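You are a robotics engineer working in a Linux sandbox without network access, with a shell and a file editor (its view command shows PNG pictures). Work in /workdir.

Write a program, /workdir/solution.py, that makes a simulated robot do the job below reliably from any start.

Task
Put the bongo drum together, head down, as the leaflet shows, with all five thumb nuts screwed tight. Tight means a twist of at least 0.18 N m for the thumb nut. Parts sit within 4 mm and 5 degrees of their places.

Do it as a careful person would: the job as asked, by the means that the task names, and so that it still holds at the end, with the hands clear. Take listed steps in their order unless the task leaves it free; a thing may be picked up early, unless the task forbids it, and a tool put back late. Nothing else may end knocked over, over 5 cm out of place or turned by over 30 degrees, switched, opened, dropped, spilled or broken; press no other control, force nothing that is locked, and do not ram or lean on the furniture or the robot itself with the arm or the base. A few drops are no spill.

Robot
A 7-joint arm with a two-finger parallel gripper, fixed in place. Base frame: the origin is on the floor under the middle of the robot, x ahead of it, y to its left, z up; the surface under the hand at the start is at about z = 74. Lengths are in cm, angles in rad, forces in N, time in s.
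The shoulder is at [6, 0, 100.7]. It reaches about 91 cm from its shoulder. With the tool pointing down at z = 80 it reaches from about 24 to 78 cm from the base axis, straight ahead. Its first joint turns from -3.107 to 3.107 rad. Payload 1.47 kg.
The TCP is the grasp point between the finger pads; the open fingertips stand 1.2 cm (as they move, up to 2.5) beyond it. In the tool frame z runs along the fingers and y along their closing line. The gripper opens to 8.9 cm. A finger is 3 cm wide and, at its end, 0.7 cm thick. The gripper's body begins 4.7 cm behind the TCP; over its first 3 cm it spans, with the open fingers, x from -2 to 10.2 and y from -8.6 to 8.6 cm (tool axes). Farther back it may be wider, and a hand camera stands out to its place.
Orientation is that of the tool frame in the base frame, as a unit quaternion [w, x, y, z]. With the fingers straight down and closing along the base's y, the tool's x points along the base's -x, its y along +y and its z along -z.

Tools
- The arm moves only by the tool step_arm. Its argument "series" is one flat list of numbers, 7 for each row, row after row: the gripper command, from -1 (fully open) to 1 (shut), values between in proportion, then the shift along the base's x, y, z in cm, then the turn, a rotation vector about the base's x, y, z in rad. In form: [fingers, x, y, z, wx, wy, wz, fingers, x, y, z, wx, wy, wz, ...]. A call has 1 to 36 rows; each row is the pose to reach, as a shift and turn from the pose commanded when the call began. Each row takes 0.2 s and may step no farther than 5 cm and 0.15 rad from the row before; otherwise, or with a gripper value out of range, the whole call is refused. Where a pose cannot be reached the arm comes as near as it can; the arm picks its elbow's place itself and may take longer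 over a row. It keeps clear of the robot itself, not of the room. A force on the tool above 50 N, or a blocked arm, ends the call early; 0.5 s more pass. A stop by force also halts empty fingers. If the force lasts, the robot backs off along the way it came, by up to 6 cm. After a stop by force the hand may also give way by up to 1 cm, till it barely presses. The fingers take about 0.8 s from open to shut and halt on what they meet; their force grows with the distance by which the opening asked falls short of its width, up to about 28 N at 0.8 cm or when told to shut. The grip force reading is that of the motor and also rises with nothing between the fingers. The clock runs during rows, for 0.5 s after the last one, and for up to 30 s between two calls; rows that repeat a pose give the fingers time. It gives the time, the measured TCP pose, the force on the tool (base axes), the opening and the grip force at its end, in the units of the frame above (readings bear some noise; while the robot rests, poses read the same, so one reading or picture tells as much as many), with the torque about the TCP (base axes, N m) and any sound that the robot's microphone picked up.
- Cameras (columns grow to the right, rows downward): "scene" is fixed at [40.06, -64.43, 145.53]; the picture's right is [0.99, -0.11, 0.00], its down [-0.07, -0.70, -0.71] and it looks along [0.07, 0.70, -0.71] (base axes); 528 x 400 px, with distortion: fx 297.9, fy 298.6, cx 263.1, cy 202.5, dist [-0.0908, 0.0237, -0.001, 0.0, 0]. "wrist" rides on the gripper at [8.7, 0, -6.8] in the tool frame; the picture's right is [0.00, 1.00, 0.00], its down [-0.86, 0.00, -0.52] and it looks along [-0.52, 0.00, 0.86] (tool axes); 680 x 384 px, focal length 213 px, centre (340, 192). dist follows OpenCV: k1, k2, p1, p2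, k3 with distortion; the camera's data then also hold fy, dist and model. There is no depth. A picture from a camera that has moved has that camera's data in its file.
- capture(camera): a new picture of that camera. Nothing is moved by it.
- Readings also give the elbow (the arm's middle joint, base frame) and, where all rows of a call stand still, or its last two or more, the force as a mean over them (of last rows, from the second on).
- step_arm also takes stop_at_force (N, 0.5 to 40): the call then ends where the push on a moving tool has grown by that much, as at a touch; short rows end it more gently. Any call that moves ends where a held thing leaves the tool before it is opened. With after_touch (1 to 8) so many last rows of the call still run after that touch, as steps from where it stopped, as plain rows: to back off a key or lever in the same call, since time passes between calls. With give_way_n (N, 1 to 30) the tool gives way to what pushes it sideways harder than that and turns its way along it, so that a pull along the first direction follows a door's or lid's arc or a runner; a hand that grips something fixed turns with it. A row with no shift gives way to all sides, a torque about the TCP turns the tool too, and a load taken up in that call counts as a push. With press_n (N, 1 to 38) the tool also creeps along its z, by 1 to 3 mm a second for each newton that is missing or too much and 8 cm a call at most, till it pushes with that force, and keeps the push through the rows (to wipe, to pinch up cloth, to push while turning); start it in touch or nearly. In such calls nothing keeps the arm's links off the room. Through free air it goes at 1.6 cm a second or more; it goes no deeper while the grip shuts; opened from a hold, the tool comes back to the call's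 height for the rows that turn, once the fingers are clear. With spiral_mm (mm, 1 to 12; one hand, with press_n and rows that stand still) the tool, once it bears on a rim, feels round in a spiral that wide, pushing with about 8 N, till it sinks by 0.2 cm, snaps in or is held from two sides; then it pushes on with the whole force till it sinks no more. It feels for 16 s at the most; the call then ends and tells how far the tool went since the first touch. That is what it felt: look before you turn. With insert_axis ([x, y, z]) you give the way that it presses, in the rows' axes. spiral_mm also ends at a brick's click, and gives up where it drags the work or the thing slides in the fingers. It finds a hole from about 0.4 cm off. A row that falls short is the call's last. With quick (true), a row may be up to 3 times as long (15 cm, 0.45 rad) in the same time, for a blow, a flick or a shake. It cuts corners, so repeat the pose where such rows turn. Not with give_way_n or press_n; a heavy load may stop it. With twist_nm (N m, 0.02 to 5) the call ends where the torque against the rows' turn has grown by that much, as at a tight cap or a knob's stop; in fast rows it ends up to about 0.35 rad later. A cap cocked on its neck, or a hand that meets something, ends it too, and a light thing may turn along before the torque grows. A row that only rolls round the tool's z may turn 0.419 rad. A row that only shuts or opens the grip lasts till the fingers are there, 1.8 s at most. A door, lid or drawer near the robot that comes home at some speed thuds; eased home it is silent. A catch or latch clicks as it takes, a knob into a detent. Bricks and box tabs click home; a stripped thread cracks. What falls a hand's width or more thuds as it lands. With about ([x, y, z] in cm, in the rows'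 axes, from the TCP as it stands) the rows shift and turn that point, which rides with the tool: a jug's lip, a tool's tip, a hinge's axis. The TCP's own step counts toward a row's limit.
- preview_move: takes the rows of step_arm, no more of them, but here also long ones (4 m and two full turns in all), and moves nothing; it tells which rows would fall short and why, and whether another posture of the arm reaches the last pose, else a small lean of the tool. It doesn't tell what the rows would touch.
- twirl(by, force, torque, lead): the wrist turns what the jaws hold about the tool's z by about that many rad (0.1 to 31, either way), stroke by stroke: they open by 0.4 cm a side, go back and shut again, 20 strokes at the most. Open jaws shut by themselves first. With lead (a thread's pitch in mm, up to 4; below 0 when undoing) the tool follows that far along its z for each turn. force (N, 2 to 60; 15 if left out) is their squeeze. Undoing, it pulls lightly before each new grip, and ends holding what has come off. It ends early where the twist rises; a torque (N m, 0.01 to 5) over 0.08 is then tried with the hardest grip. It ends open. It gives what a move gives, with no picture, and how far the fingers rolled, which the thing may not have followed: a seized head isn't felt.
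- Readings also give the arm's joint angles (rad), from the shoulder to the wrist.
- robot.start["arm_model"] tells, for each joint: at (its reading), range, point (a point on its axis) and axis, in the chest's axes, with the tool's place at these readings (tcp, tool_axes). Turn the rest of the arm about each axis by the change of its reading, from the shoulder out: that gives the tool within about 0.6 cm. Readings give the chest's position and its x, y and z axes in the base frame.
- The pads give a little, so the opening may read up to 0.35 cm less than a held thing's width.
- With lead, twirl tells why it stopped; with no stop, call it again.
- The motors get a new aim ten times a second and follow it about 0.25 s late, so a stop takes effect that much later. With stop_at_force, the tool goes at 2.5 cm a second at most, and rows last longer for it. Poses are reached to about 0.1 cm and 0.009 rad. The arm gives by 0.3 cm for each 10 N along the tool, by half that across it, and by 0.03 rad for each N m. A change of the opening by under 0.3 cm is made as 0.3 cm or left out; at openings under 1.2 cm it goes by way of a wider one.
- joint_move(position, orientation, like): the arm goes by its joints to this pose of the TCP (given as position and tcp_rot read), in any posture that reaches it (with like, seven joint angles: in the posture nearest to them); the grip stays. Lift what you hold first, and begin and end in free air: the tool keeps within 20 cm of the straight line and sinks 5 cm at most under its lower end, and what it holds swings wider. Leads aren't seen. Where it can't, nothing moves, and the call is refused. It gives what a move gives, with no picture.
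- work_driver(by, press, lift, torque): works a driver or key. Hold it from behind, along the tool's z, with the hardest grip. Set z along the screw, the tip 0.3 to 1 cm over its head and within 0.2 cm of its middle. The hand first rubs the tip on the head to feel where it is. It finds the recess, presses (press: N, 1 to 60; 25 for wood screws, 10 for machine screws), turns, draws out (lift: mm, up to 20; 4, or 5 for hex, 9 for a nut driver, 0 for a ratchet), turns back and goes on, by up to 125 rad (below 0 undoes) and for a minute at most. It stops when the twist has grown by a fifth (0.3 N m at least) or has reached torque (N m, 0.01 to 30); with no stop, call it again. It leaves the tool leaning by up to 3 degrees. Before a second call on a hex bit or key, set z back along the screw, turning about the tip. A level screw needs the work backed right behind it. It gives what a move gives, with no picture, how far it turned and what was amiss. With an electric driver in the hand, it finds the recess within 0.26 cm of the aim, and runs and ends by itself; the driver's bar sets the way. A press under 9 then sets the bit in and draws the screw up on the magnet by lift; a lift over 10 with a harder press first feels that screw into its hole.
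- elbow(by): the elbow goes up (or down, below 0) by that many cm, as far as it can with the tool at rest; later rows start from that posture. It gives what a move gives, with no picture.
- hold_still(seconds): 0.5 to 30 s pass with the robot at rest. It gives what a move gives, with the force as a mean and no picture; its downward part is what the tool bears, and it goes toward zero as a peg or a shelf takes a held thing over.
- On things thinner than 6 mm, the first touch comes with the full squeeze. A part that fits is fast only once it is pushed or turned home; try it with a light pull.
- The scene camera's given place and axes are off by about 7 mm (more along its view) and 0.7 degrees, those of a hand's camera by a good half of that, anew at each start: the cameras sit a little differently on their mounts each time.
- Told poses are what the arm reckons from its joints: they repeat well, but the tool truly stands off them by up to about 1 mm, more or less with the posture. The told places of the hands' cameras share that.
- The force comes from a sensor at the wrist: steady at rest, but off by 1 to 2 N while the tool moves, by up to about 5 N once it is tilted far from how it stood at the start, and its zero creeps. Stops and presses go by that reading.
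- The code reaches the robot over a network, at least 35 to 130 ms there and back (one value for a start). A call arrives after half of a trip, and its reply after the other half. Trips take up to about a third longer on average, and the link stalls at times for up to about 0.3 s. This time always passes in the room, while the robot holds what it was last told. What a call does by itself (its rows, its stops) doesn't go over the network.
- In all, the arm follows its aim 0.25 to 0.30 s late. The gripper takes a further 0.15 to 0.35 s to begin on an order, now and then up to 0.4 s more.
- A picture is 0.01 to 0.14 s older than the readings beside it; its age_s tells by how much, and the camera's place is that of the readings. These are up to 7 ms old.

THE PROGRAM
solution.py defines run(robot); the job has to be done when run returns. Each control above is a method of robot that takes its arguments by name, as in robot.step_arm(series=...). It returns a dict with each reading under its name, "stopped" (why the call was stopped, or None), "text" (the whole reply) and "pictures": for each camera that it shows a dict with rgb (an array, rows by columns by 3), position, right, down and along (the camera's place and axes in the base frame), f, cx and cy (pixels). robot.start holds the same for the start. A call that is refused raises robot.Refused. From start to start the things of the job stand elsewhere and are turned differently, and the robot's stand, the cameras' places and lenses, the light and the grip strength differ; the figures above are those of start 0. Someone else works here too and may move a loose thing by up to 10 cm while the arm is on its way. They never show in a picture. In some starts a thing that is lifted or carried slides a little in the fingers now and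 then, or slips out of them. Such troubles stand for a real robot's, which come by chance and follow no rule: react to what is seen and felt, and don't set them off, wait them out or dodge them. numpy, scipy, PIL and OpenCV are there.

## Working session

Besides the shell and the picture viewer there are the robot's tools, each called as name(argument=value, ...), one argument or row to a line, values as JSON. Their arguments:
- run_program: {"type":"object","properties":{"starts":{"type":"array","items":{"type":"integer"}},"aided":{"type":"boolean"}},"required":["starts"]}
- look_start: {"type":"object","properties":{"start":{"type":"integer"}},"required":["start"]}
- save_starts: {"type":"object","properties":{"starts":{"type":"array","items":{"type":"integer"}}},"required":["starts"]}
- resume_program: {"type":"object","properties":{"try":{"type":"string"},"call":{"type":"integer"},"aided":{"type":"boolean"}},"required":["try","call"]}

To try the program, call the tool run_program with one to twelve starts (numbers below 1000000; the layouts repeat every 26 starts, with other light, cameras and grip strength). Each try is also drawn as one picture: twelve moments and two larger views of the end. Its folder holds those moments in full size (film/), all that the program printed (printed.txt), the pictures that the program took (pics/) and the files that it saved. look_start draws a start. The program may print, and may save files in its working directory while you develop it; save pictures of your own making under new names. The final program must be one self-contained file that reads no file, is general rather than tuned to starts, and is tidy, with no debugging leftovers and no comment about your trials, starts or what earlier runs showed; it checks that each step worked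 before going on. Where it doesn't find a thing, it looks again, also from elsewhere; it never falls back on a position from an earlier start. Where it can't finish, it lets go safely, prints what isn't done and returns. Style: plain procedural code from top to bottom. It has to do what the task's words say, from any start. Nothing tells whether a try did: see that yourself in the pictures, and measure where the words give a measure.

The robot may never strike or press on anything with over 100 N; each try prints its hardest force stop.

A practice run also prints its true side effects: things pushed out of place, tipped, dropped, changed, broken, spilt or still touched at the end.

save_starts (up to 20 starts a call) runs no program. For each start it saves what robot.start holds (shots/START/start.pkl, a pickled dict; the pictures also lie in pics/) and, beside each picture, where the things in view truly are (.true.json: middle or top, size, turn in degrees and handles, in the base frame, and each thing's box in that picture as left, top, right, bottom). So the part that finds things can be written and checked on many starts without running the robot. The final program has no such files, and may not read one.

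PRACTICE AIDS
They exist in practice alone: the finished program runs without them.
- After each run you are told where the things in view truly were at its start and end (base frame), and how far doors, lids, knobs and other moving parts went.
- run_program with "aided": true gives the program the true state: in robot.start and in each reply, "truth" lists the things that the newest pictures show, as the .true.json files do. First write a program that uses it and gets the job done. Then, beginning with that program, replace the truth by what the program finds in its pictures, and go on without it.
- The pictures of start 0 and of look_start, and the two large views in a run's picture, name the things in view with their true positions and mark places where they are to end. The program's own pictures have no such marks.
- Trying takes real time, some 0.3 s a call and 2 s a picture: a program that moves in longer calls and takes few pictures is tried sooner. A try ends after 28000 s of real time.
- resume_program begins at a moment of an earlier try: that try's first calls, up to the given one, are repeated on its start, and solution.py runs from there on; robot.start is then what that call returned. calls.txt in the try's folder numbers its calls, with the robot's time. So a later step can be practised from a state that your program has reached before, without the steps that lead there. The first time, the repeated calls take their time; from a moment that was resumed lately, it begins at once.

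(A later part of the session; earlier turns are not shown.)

```bash
cd /workdir && dev/lg 017_start2 140 153 200 | grep -v "PIC\|views_round" | cut -c1-200; echo; dev/lg 017_start2 220 229 200 | grep -v "views_round"; echo; dev/lg 017_start2 255 258 200; grep SPOTS runs/017_start{2,10}/out.txt | cut -c1-300; dev/lg 017_start10 288 292
```

```text
140 joint close_on>cross>move_joints t 299.9 [63.38, 32.05, 95.95] F [0.4, 0.4, -2.1] w 3.87 q [-0.08, 0.38, 0.53, 1.9, 1.33, 0.48, -1.91] 
141 take>close_on>travel>move <8N> t 306.8 [63.35, 32.06, 80.69] F [0.5, 0.0, -1.9] w 3.87 q [-0.07, 0.72, 0.55, 1.83, 1.64, 0.39, -2.43] 
 fitW spacer 1 at [63.87 33.14 74.] tilt [-0. -0.] d [-0. -0.11 -0.] [0. -0. -0.] agree [0.91 62.]
143 take>close_on>move t 307.9 [63.35, 31.97, 79.79] F [0.8, -0.1, -1.7] w 3.87 q [-0.06, 0.74, 0.54, 1.82, 1.61, 0.39, -2.42] 
144 ke>close_on>feel_down>move <4.0N> t 310.1 [63.37, 31.95, 76.68] F [0.9, -0.1, -1.5] w 3.87 q [-0.06, 0.82, 0.53, 1.79, 1.7, 0.39, -2.54] 
145 take>close_on>set_fingers t 311.5 [63.37, 31.95, 76.68] F [1.3, 0.0, -1.5] w 1.95 q [-0.06, 0.82, 0.53, 1.79, 1.7, 0.39, -2.54] 
146 take>move t 312.9 [63.36, 31.94, 80.7] F [0.6, -0.3, -2.2] w 1.95 q [-0.07, 0.72, 0.55, 1.83, 1.64, 0.39, -2.43] 
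147 >set_down>carry>go_up>move t 315.0 [63.33, 31.95, 96.44] F [0.9, 0.1, -2.1] w 1.95 q [-0.07, 0.37, 0.52, 1.91, 1.32, 0.49, -1.9] 
148 joint wn>carry>cross>move_joints t 317.5 [56.13, 33.75, 97.34] F [0.3, 0.3, -1.2] w 1.95 q [-0.38, 0.33, 0.99, 1.94, -0.08, 0.62, -0.48] 
149 joint wn>carry>cross>move_joints t 319.2 [49.68, 34.94, 97.28] F [0.0, 0.5, -0.9] w 1.95 q [-0.08, 0.57, 1.02, 1.52, -0.49, 1.41, 0.01] 
150 joint wn>carry>cross>move_joints t 321.1 [43.78, 34.91, 96.2] F [-0.8, 0.4, -0.1] w 1.95 q [0.29, 1.2, 1.52, 0.83, -1.05, 2.37, 0.36] 
151 _over>set_down>travel>move <5N> t 328.1 [45.23, 36.26, 80.89] F [-1.1, 0.3, -0.4] w 1.95 q [0.25, 1.42, 1.43, 0.96, -1.16, 2.13, 0.36] 
152 er>set_down>feel_down>move <3.0N> t 329.9 [45.22, 36.26, 78.77] F [-0.6, 0.3, -0.3] w 1.89 q [0.24, 1.44, 1.4, 0.99, -1.17, 2.09, 0.36] stopped in row 7: TOUCH 
TROUBLE something lies where the spacer was to be put down roll_over>set_down
===== ('recover',) after call 152 real 368
153 >set_down>carry>go_up>move t 332.0 [43.73, 35.01, 96.26] F [-0.5, 0.6, -0.5] w 1.89 q [0.29, 1.17, 1.46, 0.84, -1.0, 2.34, 0.35] 

220 joint ws_round>cross>move_joints t 463.5 [24.14, 39.51, 96.02] F [-0.5, 0.2, -0.8] w 3.17 q [-0.59, 0.45, 1.87, 2.16, -0.47, 1.16, 2.28] 
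 fitW head 4 at [-4.22 42.39 74.] tilt [-0. -0.] d [0.04 0.11 0.] [0. -0. 0.] agree [0.86 368.]
 fitW ring 3 at [52.59 61.01 74.] tilt [-0. -0.] d [0.04 -0.03 -0.] [0. -0. -0.] agree [0.84 799.]
 fitW spacer 4 at [30.37 35.22 74.] tilt [0. -0.] d [-0. 0.01 0.] [0. 0. 0.] agree [0.93 284.]
 fitW spacer 4 at [30.36 35.22 74.] tilt [-0. -0.] d [-0.01 0.01 -0.] [0. -0. -5.3] agree [0.2 214.]
 fitW spacer 4 at [30.41 35.23 74.] tilt [-0. -0.] d [0.03 0.02 -0.] [0. -0. -8.8] agree [0.14 212.]
 fitW spacer 4 at [30.35 35.85 74.] tilt [-0. -0.] d [-0.02 0.63 -0.] [0. -0. -4.8] agree [0.13 210.]
 fitW spacer 4 at [30.19 35.83 74.] tilt [0. 0.] d [-0.18 0.62 -0.] [-0. 0. -5.1] agree [0.12 210.]
 fitW spacer 4 at [30.1 34.58 74.] tilt [-0. -0.] d [-0.27 -0.64 0.] [0. -0. 20.3] agree [0.19 216.]
 fitW spacer 4 at [30.38 35.25 74.] tilt [0. -0.] d [0. 0.03 -0.] [0. 0. -1.6] agree [0.18 215.]
 fitW spacer 4 at [30.45 35.15 74.] tilt [0. -0.] d [0.08 -0.06 0.] [0. 0. 2.6] agree [0.19 241.]
 fitW spacer 4 at [30.44 35.18 74.] tilt [0. 0.] d [0.06 -0.03 0.] [-0. 0. -7.1] agree [0.24 214.]
 fitW spacer 4 at [30.37 35.22 74.] tilt [0. 0.] d [-0. 0.01 0.] [-0. 0. -6.4] agree [0.2 214.]
 fitW spacer 4 at [30.53 35.29 74.] tilt [0. 0.] d [0.15 0.08 0.] [-0. 0. -2.8] agree [0.12 210.]
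 fitW spacer 4 at [30.56 35.44 74.] tilt [0. 0.] d [0.19 0.23 -0.] [-0. 0. -0.7] agree [0.14 210.]
 fitW spacer 4 at [30.09 35.61 74.] tilt [-0. -0.] d [-0.29 0.4 -0.] [0. -0. 8.1] agree [0.14 212.]
 fitW spacer 4 at [30.11 34.73 74.] tilt [0. -0.] d [-0.27 -0.48 -0.] [0. 0. 14.5] agree [0.17 215.]
 fitW spacer 4 at [30.38 35.23 74.] tilt [0. -0.] d [0.01 0.02 -0.] [0. 0. -2.5] agree [0.19 216.]
 fitW spacer 4 at [30.45 35.16 74.] tilt [0. -0.] d [0.07 -0.05 -0.] [0. 0. -0.8] agree [0.18 241.]
 fitW spacer 4 at [30.38 35.22 74.] tilt [-0. -0.] d [0. 0.01 -0.] [0. -0. -2.2] agree [0.21 214.]
 fitW spacer 4 at [26.17 41.29 74.] tilt [0. -0.] d [0.02 0.02 0.] [0. 0. 0.] agree [0.92 287.]
 fitW spacer 4 at [24.56 41.8 74.] tilt [-0. 0.] d [-1.59 0.53 0.] [-0. -0. 11.2] agree [0.17 236.]
 fitW spacer 4 at [26.29 41.36 74.] tilt [0. 0.] d [0.14 0.09 -0.] [-0. 0. -1.6] agree [0.14 236.]
 fitW spacer 4 at [26.36 41.49 74.] tilt [-0. -0.] d [0.21 0.22 0.] [0. -0. -4.1] agree [0.17 206.]
 fitW spacer 4 at [26.22 41.44 74.] tilt [0. -0.] d [0.06 0.16 0.] [0. 0. -0.2] agree [0.12 238.]
 fitW spacer 4 at [25.83 39.6 74.] tilt [-0. -0.] d [-0.32 -1.67 0.] [0. -0. 6.1] agree [0.14 265.]
 fitW spacer 4 at [26.1 41.48 74.] tilt [0. -0.] d [-0.06 0.21 0.] [0. 0. -2.8] agree [0.15 216.]
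 fitW spacer 4 at [26.16 41.36 74.] tilt [-0. 0.] d [0. 0.08 -0.] [-0. -0. 0.2] agree [0.14 212.]
 fitW spacer 4 at [27.61 40.57 74.] tilt [0. -0.] d [1.45 -0.7 0.] [0. 0. -3.8] agree [0.15 236.]
 fitW spacer 4 at [26.33 41.32 74.] tilt [0. -0.] d [0.18 0.04 -0.] [0. 0. 2.6] agree [0.12 217.]
 fitW spacer 4 at [26.36 41.41 74.] tilt [0. -0.] d [0.2 0.14 -0.] [0. 0. 1.3] agree [0.15 236.]
 fitW spacer 4 at [26.29 41.46 74.] tilt [0. 0.] d [0.14 0.19 -0.] [-0. 0. 2.9] agree [0.19 205.]
 fitW spacer 4 at [26.22 41.44 74.] tilt [-0. 0.] d [0.06 0.17 -0.] [-0. -0. -1.] agree [0.13 234.]
 fitW spacer 4 at [26.15 41.48 74.] tilt [0. 0.] d [-0. 0.21 0.] [-0. 0. 2.9] agree [0.09 236.]
 fitW spacer 4 at [26.09 41.48 74.] tilt [-0. 0.] d [-0.07 0.21 -0.] [-0. -0. -4.4] agree [0.18 210.]
 fitW spacer 4 at [26.04 41.37 74.] tilt [-0. 0.] d [-0.12 0.1 0.] [-0. -0. 7.1] agree [0.14 213.]
 fitW spacer 4 at [24.73 42.12 74.] tilt [0. -0.] d [-1.43 0.85 -0.] [0. 0. -3.2] agree [0.18 210.]
 fitW spacer 4 at [48.41 41.2 74.] tilt [-0. -0.] d [0.03 -0.02 -0.] [0. -0. -0.] agree [0.95 153.]
 fitW spacer 4 at [48.7 41.21 74.] tilt [0. 0.] d [0.32 -0.01 0.] [-0. 0. 2.6] agree [0.67 140.]
 fitW spacer 4 at [48.7 41.28 74.] tilt [-0. -0.] d [0.32 0.07 0.] [0. -0. -13.4] agree [0.68 140.]
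 fitW spacer 4 at [48.27 41.25 74.] tilt [-0. -0.] d [-0.11 0.04 -0.] [0. -0. -6.8] agree [0.36 143.]
 fitW spacer 4 at [47.96 41.29 74.] tilt [0. -0.] d [-0.42 0.08 -0.] [0. 0. -12.1] agree [0.16 144.]
 fitW spacer 4 at [48.81 41.62 74.] tilt [-0. 0.] d [0.43 0.41 -0.] [-0. -0. -9.5] agree [0.04 105.]
 fitW spacer 4 at [48.1 41.05 74.] tilt [-0. -0.] d [-0.28 -0.16 0.] [0. -0. 17.2] agree [0.22 144.]
 fitW spacer 4 at [48.41 41.13 74.] tilt [-0. 0.] d [0.03 -0.08 0.] [-0. -0. 13.8] agree [0.44 142.]
 fitW spacer 4 at [48.71 41.14 74.] tilt [0. -0.] d [0.33 -0.07 0.] [0. 0. 16.8] agree [0.67 140.]
 fitW spacer 4 at [48.7 41.21 74.] tilt [0. 0.] d [0.32 -0. -0.] [-0. 0. -0.2] agree [0.67 140.]
 fitW spacer 4 at [48.69 41.24 74.] tilt [0. 0.] d [0.31 0.03 -0.] [-0. 0. -16.] agree [0.67 142.]
 fitW spacer 4 at [48.35 41.24 74.] tilt [0. 0.] d [-0.03 0.03 0.] [-0. 0. -11.4] agree [0.4 142.]
 fitW spacer 4 at [47.96 41.29 74.] tilt [-0. 0.] d [-0.42 0.08 0.] [-0. -0. -14.6] agree [0.14 142.]
 fitW spacer 4 at [48.94 42.69 74.] tilt [-0. -0.] d [0.56 1.48 0.] [0. -0. -1.3] agree [0.14 100.]
 fitW spacer 4 at [48.29 40.66 74.] tilt [0. -0.] d [-0.09 -0.55 0.] [0. 0. 13.6] agree [0.27 144.]
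 fitW spacer 4 at [48.03 41. 74.] tilt [0. -0.] d [-0.36 -0.21 -0.] [0. 0. 8.1] agree [0.39 142.]
 fitW spacer 4 at [48.7 41.17 74.] tilt [0. -0.] d [0.32 -0.04 0.] [0. 0. 14.3] agree [0.67 140.]
 fitW spacer 4 at [55.16 41.41 74.] tilt [-0. -0.] d [0.03 0.01 0.] [0. -0. 0.] agree [0.94 154.]
 fitW spacer 4 at [55.38 41.39 74.] tilt [0. 0.] d [0.25 -0.01 0.] [-0. 0. 1.5] agree [0.66 140.]
 fitW spacer 4 at [55.46 41.46 74.] tilt [0. 0.] d [0.33 0.06 0.] [-0. 0. -13.2] agree [0.64 139.]
 fitW spacer 4 at [54.75 41.51 74.] tilt [-0. -0.] d [-0.38 0.11 -0.] [0. -0. -6.2] agree [0.36 142.]
 fitW spacer 4 at [54.77 41.92 74.] tilt [-0. -0.] d [-0.36 0.52 -0.] [0. -0. -8.1] agree [0.2 144.]
 fitW spacer 4 at [55.2 40.09 74.] tilt [-0. -0.] d [0.07 -1.31 -0.] [0. -0. 3.5] agree [0.07 100.]
 fitW spacer 4 at [54.93 40.71 74.] tilt [0. -0.] d [-0.2 -0.69 0.] [0. -0. 14.5] agree [0.23 142.]
 fitW spacer 4 at [55.01 41.2 74.] tilt [0. -0.] d [-0.12 -0.2 0.] [0. 0. 17.5] agree [0.41 142.]
 fitW spacer 4 at [55.41 41.34 74.] tilt [0. -0.] d [0.28 -0.05 -0.] [0. 0. 15.] agree [0.65 140.]
 fitW spacer 4 at [55.38 41.4 74.] tilt [0. 0.] d [0.25 0. -0.] [-0. 0. -0.9] agree [0.66 140.]
 fitW spacer 4 at [55.35 41.46 74.] tilt [0. 0.] d [0.22 0.06 0.] [-0. 0. -15.7] agree [0.63 140.]
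 fitW spacer 4 at [54.72 41.53 74.] tilt [0. 0.] d [-0.41 0.13 -0.] [-0. 0. -8.6] agree [0.38 142.]
 fitW spacer 4 at [54.64 41.5 74.] tilt [-0. 0.] d [-0.49 0.1 0.] [-0. -0. -18.2] agree [0.19 142.]
 fitW spacer 4 at [54.6 40.96 74.] tilt [0. -0.] d [-0.53 -0.43 0.] [0. 0. 10.3] agree [0.02 108.]
 fitW spacer 4 at [54.62 41.3 74.] tilt [0. -0.] d [-0.51 -0.1 0.] [0. 0. 16.2] agree [0.29 144.]
 fitW spacer 4 at [54.86 41.21 74.] tilt [0. -0.] d [-0.27 -0.19 -0.] [0. 0. 9.9] agree [0.41 142.]
 fitW spacer 4 at [55.36 41.35 74.] tilt [0. 0.] d [0.23 -0.04 0.] [-0. 0. 12.8] agree [0.66 139.]
 fitW nut 4 at [31.75 41.1 74.] tilt [0. 0.] d [0. 0.02 0.] [-0. 0. 0.] agree [0.94 297.]
 fitW nut 4 at [31.99 41.08 74.] tilt [0. 0.] d [0.24 -0.01 -0.] [-0. 0. 4.6] agree [0.36 313.]
 fitW nut 4 at [31.8 41.12 74.] tilt [-0. 0.] d [0.05 0.03 -0.] [-0. -0. -1.6] agree [0.31 311.]
 fitW nut 4 at [31.76 41.16 74.] tilt [-0. 0.] d [0.01 0.07 -0.] [-0. -0. -3.4] agree [0.22 344.]
 fitW nut 4 at [31.81 41.21 74.] tilt [0. -0.] d [0.06 0.12 -0.] [0. 0. -9.1] agree [0.21 312.]
 fitW nut 4 at [31.94 41.53 74.] tilt [-0. 0.] d [0.19 0.44 -0.] [-0. -0. -1.5] agree [0.09 308.]
 fitW nut 4 at [31.79 41.06 74.] tilt [-0. -0.] d [0.04 -0.02 0.] [0. -0. 13.1] agree [0.14 345.]
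 fitW nut 4 at [31.13 41.26 74.] tilt [-0. 0.] d [-0.62 0.18 0.] [-0. -0. 7.6] agree [0.18 364.]
 fitW nut 4 at [31.82 41.08 74.] tilt [0. -0.] d [0.07 -0. 0.] [0. 0. 10.6] agree [0.22 376.]
 fitW nut 4 at [31.84 41.1 74.] tilt [0. -0.] d [0.09 0.02 0.] [0. 0. 3.4] agree [0.26 377.]
 fitW nut 4 at [31.81 41.14 74.] tilt [0. 0.] d [0.06 0.06 0.] [-0. 0. -2.5] agree [0.22 378.]
 fitW nut 4 at [31.24 40.87 74.] tilt [-0. -0.] d [-0.51 -0.22 -0.] [0. -0. 4.2] agree [0.17 370.]
 fitW nut 4 at [31.64 40.91 74.] tilt [0. -0.] d [-0.11 -0.18 0.] [0. 0. 0.6] agree [0.17 370.]
 fitW nut 4 at [31.53 40.6 74.] tilt [0. -0.] d [-0.22 -0.49 -0.] [0. 0. 5.7] agree [0.12 364.]
 fitW nut 4 at [31.78 41.02 74.] tilt [0. 0.] d [0.03 -0.07 0.] [-0. 0. 10.1] agree [0.19 340.]
 fitW nut 4 at [31.9 41.04 74.] tilt [0. -0.] d [0.15 -0.04 0.] [0. 0. 4.] agree [0.24 306.]
 fitW nut 4 at [31.98 40.94 74.] tilt [0. 0.] d [0.23 -0.14 -0.] [-0. 0. 2.1] agree [0.32 314.]
 fitW nut 4 at [42.31 45.02 74.] tilt [0. -0.] d [-0.02 -0. -0.] [0. 0. 0.] agree [0.9 159.]
 fitW nut 4 at [42.31 44.91 74.] tilt [0. -0.] d [-0.02 -0.12 -0.] [0. 0. 4.] agree [0.42 196.]
 fitW nut 4 at [42.32 44.96 74.] tilt [0. 0.] d [-0.01 -0.07 -0.] [-0. 0. 6.7] agree [0.45 197.]
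 fitW nut 4 at [42.28 45.04 74.] tilt [-0. -0.] d [-0.05 0.02 0.] [0. -0. -7.] agree [0.43 198.]
 fitW nut 4 at [42.24 45.06 74.] tilt [0. -0.] d [-0.09 0.03 -0.] [0. 0. -9.8] agree [0.3 198.]
 fitW nut 4 at [42.25 45.07 74.] tilt [0. -0.] d [-0.08 0.05 -0.] [0. 0. -16.4] agree [0.23 157.]
 fitW nut 4 at [42.55 44.14 74.] tilt [0. -0.] d [0.23 -0.88 -0.] [0. -0. 13.] agree [0.23 192.]
 fitW nut 4 at [42.76 44.29 74.] tilt [0. -0.] d [0.43 -0.73 -0.] [0. 0. 9.4] agree [0.31 198.]
 fitW nut 4 at [42.91 44.59 74.] tilt [0. -0.] d [0.58 -0.43 -0.] [0. 0. 14.1] agree [0.25 268.]
 fitW nut 4 at [42.42 45.16 74.] tilt [0. -0.] d [0.09 0.14 0.] [0. 0. 12.2] agree [0.34 261.]
 fitW nut 4 at [42.4 45.06 74.] tilt [0. -0.] d [0.07 0.04 0.] [0. 0. 9.] agree [0.37 260.]
 fitW nut 4 at [42.36 45.05 74.] tilt [0. 0.] d [0.03 0.03 -0.] [-0. 0. -9.8] agree [0.34 262.]
 fitW nut 4 at [42.4 45.1 74.] tilt [-0. 0.] d [0.08 0.08 0.] [-0. -0. -14.] agree [0.21 262.]
 fitW nut 4 at [42.18 44.82 74.] tilt [-0. 0.] d [-0.15 -0.2 0.] [-0. -0. 3.8] agree [0.16 186.]
 fitW nut 4 at [42.06 44.95 74.] tilt [0. -0.] d [-0.27 -0.07 0.] [0. 0. 15.3] agree [0.29 157.]
 fitW nut 4 at [42.3 44.87 74.] tilt [0. -0.] d [-0.02 -0.15 0.] [0. 0. 10.4] agree [0.39 158.]
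 fitW nut 4 at [42.29 44.82 74.] tilt [0. -0.] d [-0.04 -0.2 -0.] [0. 0. 11.1] agree [0.38 199.]
 fitW nut 2 at [60.44 41.21 74.] tilt [0. 0.] d [0. 0. 0.] [0. 0. 0.] agree [0. 0.]
 fitW nut 2 at [60.44 41.21 74.] tilt [0. 0.] d [0. 0. 0.] [0. 0. 0.] agree [0. 0.]
 fitW nut 2 at [60.44 41.21 74.] tilt [0. 0.] d [0. 0. 0.] [0. 0. 0.] agree [0. 0.]
 fitW nut 2 at [60.44 41.21 74.] tilt [0. 0.] d [-0. -0. 0.] [0. 0. -0.] agree [0. 0.]
 fitW nut 2 at [60.44 41.21 74.] tilt [0. 0.] d [0. 0. 0.] [0. 0. 0.] agree [0. 0.]
 fitW nut 2 at [60.44 41.21 74.] tilt [0. 0.] d [0. 0. 0.] [0. 0. -0.] agree [0. 0.]
 fitW nut 2 at [60.44 41.21 74.] tilt [0. 0.] d [0. 0. 0.] [0. 0. -0.] agree [0. 0.]
 fitW nut 2 at [60.44 41.21 74.] tilt [0. 0.] d [0. 0. 0.] [0. 0. 0.] agree [0. 0.]
 fitW nut 2 at [60.44 41.21 74.] tilt [0. 0.] d [0. 0. 0.] [0. 0. 0.] agree [0. 0.]
 fitW nut 2 at [60.44 41.21 74.] tilt [0. 0.] d [-0. 0. 0.] [0. 0. 0.] agree [0. 0.]
 fitW nut 2 at [60.44 41.21 74.] tilt [0. 0.] d [0. 0. 0.] [0. 0. 0.] agree [0. 0.]
 fitW nut 2 at [60.44 41.21 74.] tilt [0. 0.] d [0. 0. 0.] [0. 0. -0.] agree [0. 0.]
 fitW nut 2 at [60.44 41.21 74.] tilt [0. 0.] d [-0. -0. 0.] [0. 0. 0.] agree [0. 0.]
 fitW nut 2 at [60.44 41.21 74.] tilt [0. 0.] d [0. -0. 0.] [0. 0. -0.] agree [0. 0.]
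 fitW nut 2 at [60.44 41.21 74.] tilt [0. 0.] d [-0. 0. 0.] [0. 0. 0.] agree [0. 0.]
 fitW nut 2 at [60.44 41.21 74.] tilt [0. 0.] d [0. 0. 0.] [0. 0. 0.] agree [0. 0.]
 fitW nut 2 at [60.44 41.21 74.] tilt [0. 0.] d [0. 0. 0.] [0. 0. -0.] agree [0. 0.]
 fitW nut 4 at [36.18 36.35 74.] tilt [0. -0.] d [0.22 0.02 0.] [0. 0. -0.] agree [0.49 300.]
 fitW nut 4 at [36.49 36.29 74.] tilt [0. 0.] d [0.52 -0.04 -0.] [-0. 0. -7.9] agree [0.4 365.]
 fitW nut 4 at [36.64 36.28 74.] tilt [0. 0.] d [0.67 -0.05 -0.] [-0. 0. 7.2] agree [0.27 318.]
 fitW nut 4 at [36.59 36.49 74.] tilt [0. 0.] d [0.63 0.16 -0.] [-0. 0. 3.7] agree [0.2 302.]
 fitW nut 4 at [36.42 36.61 74.] tilt [-0. 0.] d [0.45 0.28 -0.] [-0. -0. 8.8] agree [0.13 338.]
 fitW nut 4 at [36.16 36.75 74.] tilt [-0. 0.] d [0.2 0.42 -0.] [-0. -0. 1.3] agree [0.17 365.]
 fitW nut 4 at [36.34 36.34 74.] tilt [-0. 0.] d [0.37 0. 0.] [-0. -0. 8.2] agree [0.17 431.]
 fitW nut 4 at [36.28 36.21 74.] tilt [-0. 0.] d [0.31 -0.13 0.] [-0. -0. 8.4] agree [0.24 439.]
 fitW nut 4 at [36.54 36.27 74.] tilt [-0. -0.] d [0.57 -0.06 -0.] [0. -0. 2.8] agree [0.48 450.]
 fitW nut 4 at [36.62 36.16 74.] tilt [0. -0.] d [0.65 -0.18 0.] [0. 0. 22.9] agree [0.22 416.]
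 fitW nut 4 at [35.8 36.34 74.] tilt [-0. -0.] d [-0.17 0.01 0.] [0. -0. 12.7] agree [0.21 417.]
 fitW nut 4 at [36. 36.43 74.] tilt [0. 0.] d [0.03 0.09 0.] [-0. 0. -3.8] agree [0.17 406.]
 fitW nut 4 at [35.97 36.05 74.] tilt [-0. 0.] d [0. -0.29 -0.] [-0. -0. -2.1] agree [0.16 328.]
 fitW nut 4 at [36.18 36.63 74.] tilt [-0. 0.] d [0.21 0.29 -0.] [-0. -0. -2.6] agree [0.22 297.]
 fitW nut 4 at [36.77 36.09 74.] tilt [0. -0.] d [0.81 -0.24 -0.] [0. 0. 6.8] agree [0.25 322.]
 fitW nut 4 at [36.59 36.25 74.] tilt [0. -0.] d [0.63 -0.08 0.] [0. 0. 22.3] agree [0.57 347.]
 fitW nut 4 at [36.6 36.26 74.] tilt [0. -0.] d [0.63 -0.07 0.] [0. 0. 0.] agree [0.57 351.]
222 take>close_on>set_fingers t 476.5 [24.14, 39.51, 96.02] F [-0.5, 0.0, -0.9] w 3.78 q [-0.58, 0.45, 1.87, 2.16, -0.47, 1.16, 2.28] 
223 joint close_on>cross>move_joints t 478.8 [26.25, 41.25, 95.89] F [-0.5, -0.1, -0.9] w 3.78 q [-0.42, 0.43, 1.69, 2.07, -0.46, 1.17, 0.96] 
224 take>close_on>travel>move <8N> t 485.8 [26.1, 41.36, 80.61] F [-0.5, 0.1, -0.7] w 3.78 q [-0.01, 0.55, 1.16, 2.23, -0.72, 0.82, 1.12] 
225 PIC 65 take>close_on>confirm>look
 fitW spacer 1 at [26.15 41.21 74.] tilt [0. -0.] d [-0.02 -0.08 -0.] [0. 0. 0.] agree [0.89 75.]
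226 take>close_on>move t 486.9 [26.06, 41.19, 79.61] F [-0.2, 0.1, -0.8] w 3.78 q [0.0, 0.56, 1.13, 2.24, -0.74, 0.78, 1.13] 
227 ke>close_on>feel_down>move <4.0N> t 489.1 [26.24, 41.18, 76.59] F [-0.3, 0.1, -1.1] w 3.78 q [0.09, 0.62, 1.02, 2.23, -0.82, 0.74, 1.18] 
228 take>close_on>set_fingers t 490.5 [26.24, 41.18, 76.6] F [-0.2, 0.0, -0.9] w 0.0 q [0.09, 0.62, 1.02, 2.23, -0.82, 0.74, 1.18] 
229 take>close_on>set_fingers t 492.1 [26.25, 41.18, 76.6] F [-0.3, 0.0, -0.8] w 3.81 q [0.09, 0.62, 1.02, 2.23, -0.82, 0.74, 1.18] 
TROUBLE the fingers missed the spacer take>close_on
===== ('recover',) after call 229 real 541

255 take>close_on>set_fingers t 562.9 [36.59, 36.18, 95.98] F [-0.6, 0.2, -1.1] w 4.42 q [-0.56, 0.48, 1.61, 2.01, -0.51, 1.2, -2.42] 
256 joint close_on>cross>move_joints t 564.7 [36.19, 36.34, 96.04] F [-0.3, -0.2, -1.2] w 4.42 q [-0.56, 0.46, 1.61, 2.02, -0.5, 1.19, -1.6] 
257 take>close_on>travel>move <8N> t 571.6 [36.12, 36.36, 80.74] F [-0.3, 0.4, -1.0] w 4.42 q [-0.23, 0.61, 1.16, 2.18, -0.76, 0.86, -1.44] 
258 PIC 77 take>close_on>confirm>look
 fitW nut 1 at [35.77 36.49 74.] tilt [-0. -0.] d [-0.39 0.15 0.] [0. -0. 0.] agree [0.42 78.]
 fitW nut 1 at [36.28 36.32 74.] tilt [-0. -0.] d [0.11 -0.02 -0.] [-0. 0. -0.] agree [0.36 105.]
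TROUBLE the nut isn't where it was take>close_on>confirm
===== ('recover',) after call 258 real 627
runs/017_start2/out.txt:SPOTS [('spacer', array([24.16, 39.47, 74.  ])), ('nut', array([36.52, 36.22, 74.  ])), ('nut', array([43.75, 34.5 , 74.  ]))]
runs/017_start10/out.txt:SPOTS [('spacer', array([27.11, 34.04, 74.  ])), ('nut', array([37.12, 39.19, 74.  ])), ('nut', array([43.96, 32.77, 74.  ])), ('spacer', array([60.19, 42.14, 74.  ]))]
288 set_down>carry>go_up>move t 645.6 [60.88, 40.8, 95.96] F [0.0, -0.1, 0.1] w 1.86 q [0.29, 1.1, 1.14, 0.68, -0.96, 1.69, 0.92] 
289 joint wn>carry>cross>move_joints t 647.6 [52.26, 37.03, 95.92] F [0.1, -0.3, 0.1] w 1.86 q [0.05, 0.56, 0.84, 1.48, -0.43, 1.28, 0.88] 
290 joint wn>carry>cross>move_joints t 649.1 [44.03, 32.73, 95.95] F [0.0, -0.3, 0.2] w 1.86 q [-0.49, 0.42, 1.36, 1.9, -0.44, 1.2, 0.92] 
291 set_down>travel>move <5N> t 656.1 [43.95, 32.68, 80.55] F [-0.1, -0.2, 0.1] w 1.86 q [-0.25, 0.62, 1.03, 2.07, -0.71, 0.86, 1.08] 
292 set_down>feel_down>move <3.0N> t 657.7 [44.0, 32.74, 79.16] F [0.1, -0.1, 0.3] w 1.86 q [-0.22, 0.64, 1.0, 2.07, -0.74, 0.84, 1.09] stopped in row 5: TOUCH 
TROUBLE something lies where the spacer was to be put down set_down
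===== ('recover',) after call 292 real 714
```

```bash
cd /workdir && wc -l src/*.py && cat src/10_top.py src/20_arm.py
```

```text
  147 src/10_top.py
  184 src/20_arm.py
  109 src/30_shapes.py
  256 src/40_vision.py
  117 src/50_plan.py
  207 src/60_find.py
  322 src/70_work.py
 1342 total
"""Puts the bongo drum together, head down: head, shell, bottom ring, spacers, thumb nuts.

Lengths are in cm, angles in rad. A pose is a 4 x 4 matrix in the base frame. A part's own
frame has its origin in the middle of its underside, with z up and x towards a lug or an eye.
"""
from contextlib import suppress
from itertools import product
from types import SimpleNamespace

import cv2
import numpy as np
from scipy.optimize import least_squares
from scipy.spatial import ConvexHull
from scipy.spatial.transform import Rotation

# The robot
SHOULDER = np.array([6.0, 0.0, 100.7])
MAST = np.array([-9.0, 15.0])    # the upright post on the robot's stand
ELBOW_ROLL = 0.45                # what the last joint makes up for when the elbow is out
FULL_OPENING = 8.9
JOINT_RANGE = np.transpose([(-2.95, 2.95), (-1.9, 1.9), (-2.9, 2.9), (0.62, 3.1), (-1.9, 1.9), (-0.3, 3.0),
                            (-2.7, 2.7)])   # as far as they are used
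FINGER = ((0.8, 0.5, 0), (1.35, 3.5, 0.5), (2.4, 4.8, 3.5), (3.7, 9.0, 4.8))   # thickness, back, front
HAND_BODY = (((-2.0, 2.8), (-5, 5), (-9, -4.7)), ((-3.6, 3.6), (-5, 5), (-15, -9)),
             ((-5.3, -3.6), (-1.5, 1.5), (-11.6, -8.3)))
CAMERA_BODY = (((7.4, 10.3), (-1.2, 1.2), (-9.7, -6.7)),
               ((3.6, 5.8), (-0.5, 0.5), (-12.5, -10)), ((5.8, 7.4), (-0.5, 0.5), (-11, -8.8)))
HAND_CORNERS = ((10.3, 0, -6.7), (-5.3, 0, -8.3))
WRIST_BODY = (((-5, 5), (-5, 5), (-27, -15)), ((-9, 9), (-9, 9), (-35, -26)))

# The parts
LUG_CIRCLE = 10.4
PITCH_ANGLE = 2 * np.pi / 5
CIRCLES = {"hoop": (0.9, (7.18, 8.7, 9.4)), "head": (1.9, (8.5,)), "shell": (12.5, (5.45, 6.27)),
           "ring": (1.8, (5.45, 7.2)), "spacer": (0.9, (0.5, 1.0)), "nut": (1.5, (0.42, 1.38))}
SMALL = ("spacer", "nut")
COUNT = {"hoop": 1, "head": 1, "shell": 1, "ring": 1, "spacer": 5, "nut": 5}
STUD_TIP = 16.8
THREAD_TOP = 15.7                # where a nut comes to rest before it is turned
THREAD_LEAD = 1.25               # mm
TIGHT = 0.26                     # N m
SEAT = {"head": 0.6, "shell": 0.9, "ring": 12.2, "spacer": 14.0, "nut": 14.9}   # over the bench
# Where a part is taken: radius, height of the fingertips, thickness, slope of the wall, opening before
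GRIPS = {"hoop": (LUG_CIRCLE, 11.2, 1.4, 0, 3.6), "head": (8.17, 0.7, 0.7, 0, 3.0),
         "shell": (6.1, 9.7, 0.85, 0.1, 3.4), "ring": (6.35, 0.2, 1.7, 0, 4.0),
         "spacer": (0, 0.1, 2.0, 0, 3.8), "nut": (0, 0.25, 2.7, 0, 4.4), "upturned nut": (0, 0.15, 2.7, 0, 4.4),
         "standing spacer": (0, 0.35, 2.0, 0, 3.8), "standing nut": (0, 0.6, 2.7, 0, 4.4)}
ANY_LEAN = (0, 0.1, -0.1, 0.2, -0.2, 0.3, -0.3, 0.4, -0.4, 0.5, 0.6, 0.7, 0.8)
LEAN_RANGE = np.array([-0.62, 1.0])   # how far the hand can lean with its fingertips on the bench
LEANS = {"hoop": (0,), "head": (0.14,), "upturned nut": (*LEAN_RANGE[::-1], *ANY_LEAN)}
CROSSWISE = (0, 2, 4, 1, 3)
# Where a part's colour is taken (radius, height, radius on the bench), and the limits of its log ratios
TINTS = {"hoop": ((5.5, 0, 12.5), (-0.3, 0.25), (-0.12, 0.12), (-0.1, 0.1)),
         "head": ((5.0, 0.2, 11), (0.0, 0.7), (-0.08, 0.25), (0.09, 0.45)),
         "shell": ((5.85, 12.5, 10.5), (-1.5, 0.4), (0.2, 1.2), (0.0, 0.7)),
         "ring": ((6.3, 1.8, 9.5), (-1.6, -0.12), (-0.1, 0.18), (-0.1, 0.13)),
         "spacer": ((0.75, 0.9, 1.9), (0.15, 1.2), (-0.14, 0.14), (-0.06, 0.16)),
         "nut": ((0.9, 1.5, 2.5), (-1.0, 1.2), (-0.15, 0.6), (0.25, 2.0))}
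LEAST_VOTE = {"hoop": 0.33, "head": 0.45, "shell": 0.4, "ring": 0.33, "spacer": 0.7, "nut": 0.55}
SURE = {"hoop": 0.4, "head": 0.55, "shell": 0.5, "ring": 0.35, "spacer": 0.55, "nut": 0.5,
        "upturned nut": 0.5, "standing spacer": 0.4, "standing nut": 0.4}
# Plays for fit(), along and about x, y and z: of a part on the bench, and of one on its seat
LYING = (2, 2, 0, 0, 0, 0.2)
NEARBY = (0.5, 0.5, 0, 0, 0, 0.04)
SEAT_PLAY = {"spacer": (0.08, 0.08, 0.05, 0, 0, 0), "nut": (0.08, 0.08, 0.3, 0, 0, 0),
             "any": (0.3, 0.3, 0.3, 0.03, 0.03, 0.02)}

# The camera
EDGE_NOISE = 4.0                 # grey levels per pixel
SIGHT = 55.0                     # how far off a part can be made out

# The room
BENCH = 74.0
CRUISE = 106.0                   # the TCP's height for looking over the bench
OVER = 96.0                      # the TCP's height for moves across the drum
CARRY = BENCH + STUD_TIP + 2.5   # the same for a held part's underside
STUD_REACH = 67.8                # how far from the shoulder the upright hand can work on a stud

job = SimpleNamespace()


class Trouble(Exception):
    """A step has not worked."""


# ---------------------------------------------------------------- poses

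def pose(position=(0, 0, 0), turn=(0, 0, 0)):
    matrix = np.eye(4)
    matrix[:3, :3] = cv2.Rodrigues(np.array(turn, float))[0]
    matrix[:3, 3] = position
    return matrix


def spun(angle):
    return pose(turn=(0, 0, angle))


def shifted(matrix, x=0.0, y=0.0, z=0.0):
    return pose((x, y, z)) @ matrix


def placed(matrix, points):
    return np.asarray(points) @ matrix[:3, :3].T + matrix[:3, 3]


def turn_between(start, end):
    return Rotation.from_matrix(end[:3, :3] @ start[:3, :3].T).as_rotvec()


def wrap(angle):
    return (angle + np.pi) % (2 * np.pi) - np.pi


def heading(angle):
    return np.array([np.cos(angle), np.sin(angle), 0.0])


def bearing_of(point):
    return np.arctan2(point[1] - SHOULDER[1], point[0] - SHOULDER[0])


def range_of(point):
    return np.hypot(point[1] - SHOULDER[1], point[0] - SHOULDER[0])


def hand_down(position, facing, lean=0.0):
    """Fingers down, camera looking towards `facing`; a lean above 0 lifts the camera."""
    return pose(position, (0, 0, facing)) @ pose(turn=(0, np.pi + lean, 0))


def facing_of(tool):
    return np.arctan2(-tool[0, 1], tool[1, 1])


def roll_of(tool):
    """About where the last joint stands at this pose."""
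    return wrap(bearing_of(tool[:3, 3]) - facing_of(tool) - np.pi + ELBOW_ROLL * job.elbow_out)


def rolled(position, roll):
    """The upright hand at a position, with the last joint at about `roll`."""
    return hand_down(position, bearing_of(position) - roll - np.pi + ELBOW_ROLL * job.elbow_out)


def polar(distance, bearing, z):
    return SHOULDER * (1, 1, 0) + distance * heading(bearing) + (0, 0, z)


# ---------------------------------------------------------------- the arm

def arm_at(angles):
    """The tool's pose, and a point and the direction of each joint's axis."""
    model = job.robot.start["arm_model"]
    frame, points, axes = pose((0, 0, SHOULDER[2])), [], []
    for angle, at, point, axis in zip(angles, model["at"], model["point"], model["axis"]):
        points.append(placed(frame, point))
        axes.append(frame[:3, :3] @ axis)
        joint = pose(turn=np.multiply(axis, angle - at))
        joint[:3, 3] = point - joint[:3, :3] @ point
        frame = frame @ joint
    tool = pose(model["tcp"])
    tool[:3, :3] = np.transpose(model["tool_axes"])
    return frame @ tool, np.array(points), np.array(axes)


def solve_arm(tool, swing):
    """Joint angles for a pose, with the elbow about `swing` cm to the right of the arm's plane; or None."""
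    distance, bearing = range_of(tool[:3, 3]), bearing_of(tool[:3, 3])
    right, swing = heading(bearing - np.pi / 2), swing * min((84 - distance) / 36, 1)
    if job.elbow_out:
        twist, slant, steady = np.clip(3.9 - distance / 20, 0.6, 2.6), 0.4, 0.0
    else:
        twist, slant, steady = -swing / 20, -0.3, 0.2
    angles = np.array([bearing - twist, slant, twist, 1.7, 0, 1.3, roll_of(tool)])
    for count in range(20):
        now, points, axes = arm_at(angles)
        miss = np.r_[tool[:3, 3] - now[:3, 3], 30 * turn_between(now, tool)]
        if count > 7 and np.linalg.norm(miss) < 0.1:
            return angles
        elbow = np.cross(axes, points[3] - points) @ right * (np.arange(7) < 3)
        slopes = np.vstack([np.cross(axes, now[:3, 3] - points).T, 30 * axes.T,
                            0.1 * elbow, steady * np.eye(7)[2], 0.3 * np.eye(7)])
        wishes = np.array([0.1 * (swing - (points[3] - SHOULDER) @ right), steady * (twist - angles[2])])
        step = np.linalg.lstsq(slopes, np.r_[miss, wishes * (count < 10), np.zeros(7)], rcond=None)[0]
        angles = np.clip(angles + step / max(1, np.abs(step).max() / 0.4), *JOINT_RANGE)
    return None


def mast_gap(angles):
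    """How near the upper arm and the forearm come to the mast."""
    points = arm_at(angles)[1]
    limbs = np.linspace(points[[1, 3]], points[[3, 4]], 9)
    return np.linalg.norm(limbs[..., :2] - MAST, axis=-1).min()


def posture(*tools):
    """Joint angles for the first pose, with an elbow that is off the mast at all of them; or None."""
    swings = (12, 16, 20, 26) if job.elbow_out else (0, 4, -4, 8, -8, 12, -12)
    for swing in swings:
        postures = [solve_arm(tool, swing) for tool in tools]
        if all(angles is not None for angles in postures):
            if min(map(mast_gap, postures)) > 11.5:
                return postures[0]
        elif swing == swings[0]:
            break
    return None


def within_reach(tool):
    """The pose itself, or one moved towards the arm's middle range till it can be reached."""
    inward = heading(bearing_of(tool[:3, 3])) * np.sign(45 - range_of(tool[:3, 3]))
    for distance in range(0, 24, 2):
        if posture(shifted(tool, *distance * inward)) is not None:
            return shifted(tool, *distance * inward)
    return None


def note(reply):
    """Keeps the newest readings, and notices when a held part has gone."""
    w, x, y, z = reply["tcp_rot"]
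    job.tool = pose(reply["position"], Rotation.from_quat([x, y, z, w]).as_rotvec())
    job.angles, job.width = np.array(reply["joint angles"]), reply["gripper_width"]
    if job.held and job.width < job.held.width - 0.4:
        job.dropped, job.held, job.doubtful = job.held, None, job.tool[:3, 3]
        raise Trouble(f"the {job.dropped.kind} has slipped from the fingers")
    return reply


def run_rows(rows, **options):
    """Runs rows of (shift, turn) with the present grip."""
    series = [float(value) for row in rows for value in (job.grip, *row)]
    return note(job.robot.step_arm(series=series, **options))


def set_fingers(opening):
    job.grip = 1 - 2 * opening / FULL_OPENING
    run_rows([np.zeros(6)])


def move(goal, pace=4.0, **options):
    """Goes straight to a pose, at most `pace` cm a row, and comes to rest there."""
    way = np.r_[(goal - job.tool)[:3, 3], turn_between(job.tool, goal)]
    count = int(max(np.linalg.norm(way[:3]) / pace, np.linalg.norm(way[3:]) / 0.13)) + 1
    count = min(count, 35)
    run_rows([way * min(row / count, 1) for row in range(1, count + 2)], **options)


def travel(goal, **options):
    """Goes straight through free air, and checks that the tool got there."""
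    move(goal, **options)
    if np.linalg.norm((goal - job.tool)[:3, 3]) > 1.0:
        raise Trouble("the hand didn't get to its place")


def underside():
    """Points on the underside of the held part, or between the fingertips; in the tool frame."""
    if job.held:
        return placed(job.hold, [RADIUS[job.held.kind] * heading(angle) for angle in np.arange(8) * np.pi / 4])
    return np.array([(0, 0, 2.5)])


def waypoints(goal, count):
    """Poses on an arc round the robot, on the way to a goal, along which the wrist doesn't wind up."""
    middle = underside().mean(0)
    swing = bearing_of(goal[:3, 3]) - bearing_of(job.tool[:3, 3]) - roll_of(goal) + roll_of(job.tool)
    tilt = turn_between(job.tool, spun(-swing) @ goal)
    start, end = (np.array([range_of(point), bearing_of(point), point[2]])
                  for point in (placed(job.tool, middle), placed(goal, middle)))
    tools = []
    for share in np.arange(1, count) / count:
        distance, bearing, z = start + share * (end - start)
        tool = spun(share * swing) @ pose(turn=share * tilt) @ job.tool
        tool[:3, 3] = polar(max(distance, 36), bearing, z) - tool[:3, :3] @ middle
        tools.append(within_reach(tool))
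    return [tool for tool in tools if tool is not None]


def is_direct(start, end):
    """Whether the joints can go straight between two postures: no sagging, no wide swing, no mast."""
    way = np.linspace(start, end, 7)
    tracks = np.array([placed(arm_at(angles)[0], np.vstack([HAND_CORNERS, underside()])) for angles in way])
    middles, lowest = tracks[:, len(HAND_CORNERS):].mean(1), tracks[..., 2].min(1)
    stray = np.linalg.norm(middles - np.linspace(middles[0], middles[-1], 7), axis=1).max()
    return stray < 5 and lowest.min() > lowest[[0, -1]].min() - 0.6 and min(map(mast_gap, way)) > 9.5


def move_joints(tool, angles):
    x, y, z, w = Rotation.from_matrix(tool[:3, :3]).as_quat().tolist()
    note(job.robot.joint_move(position=tool[:3, 3].tolist(), orientation=[w, x, y, z], like=angles.tolist()))


def cross(goal, *later):
    """Goes over the parts to a pose, in a posture that suits the later poses too."""
    last = posture(goal, *later)
    if last is None:
        raise Trouble("a pose is out of reach")
    for count in (1, 2, 3, 4, 6):
        tools = waypoints(goal, count)
        postures = [posture(tool) for tool in tools] + [last]
        if all(map(is_direct, [job.angles] + postures, postures)):
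            break
    for tool, angles in zip(tools + [goal], postures):
        with suppress(job.robot.Refused):
            if is_direct(job.angles, angles) or not job.held and job.tool[2, 3] > CRUISE - 3:
                move_joints(tool, angles)
        if np.linalg.norm(np.r_[(tool - job.tool)[:3, 3], 20 * turn_between(job.tool, tool)]) > 1.0:
            travel(tool, pace=3.0)


def swing_elbow_out():
    """Takes up postures with the elbow well to the right, for work on the side of the mast."""
    tool = hand_down(polar(59, 0.8, CRUISE), 0.8 + np.pi)
    cross(tool)
    job.elbow_out = True
    move_joints(tool, posture(tool))


def go_up(distance, pace=4.0):
    """Goes up, and towards the middle range where the arm doesn't reach straight up."""
    above = shifted(job.tool, z=distance)
    reached = within_reach(above)
    if distance > 0.3:
        move(above if reached is None else reached, pace)


def rise(height=OVER):
    """Takes the fingers off what is between them, and the hand up till it's over everything."""
    if job.tool[2, 3] < OVER - 4:
        move(shifted(job.tool, z=4.0))
    go_up(height - job.tool[2, 3])
```

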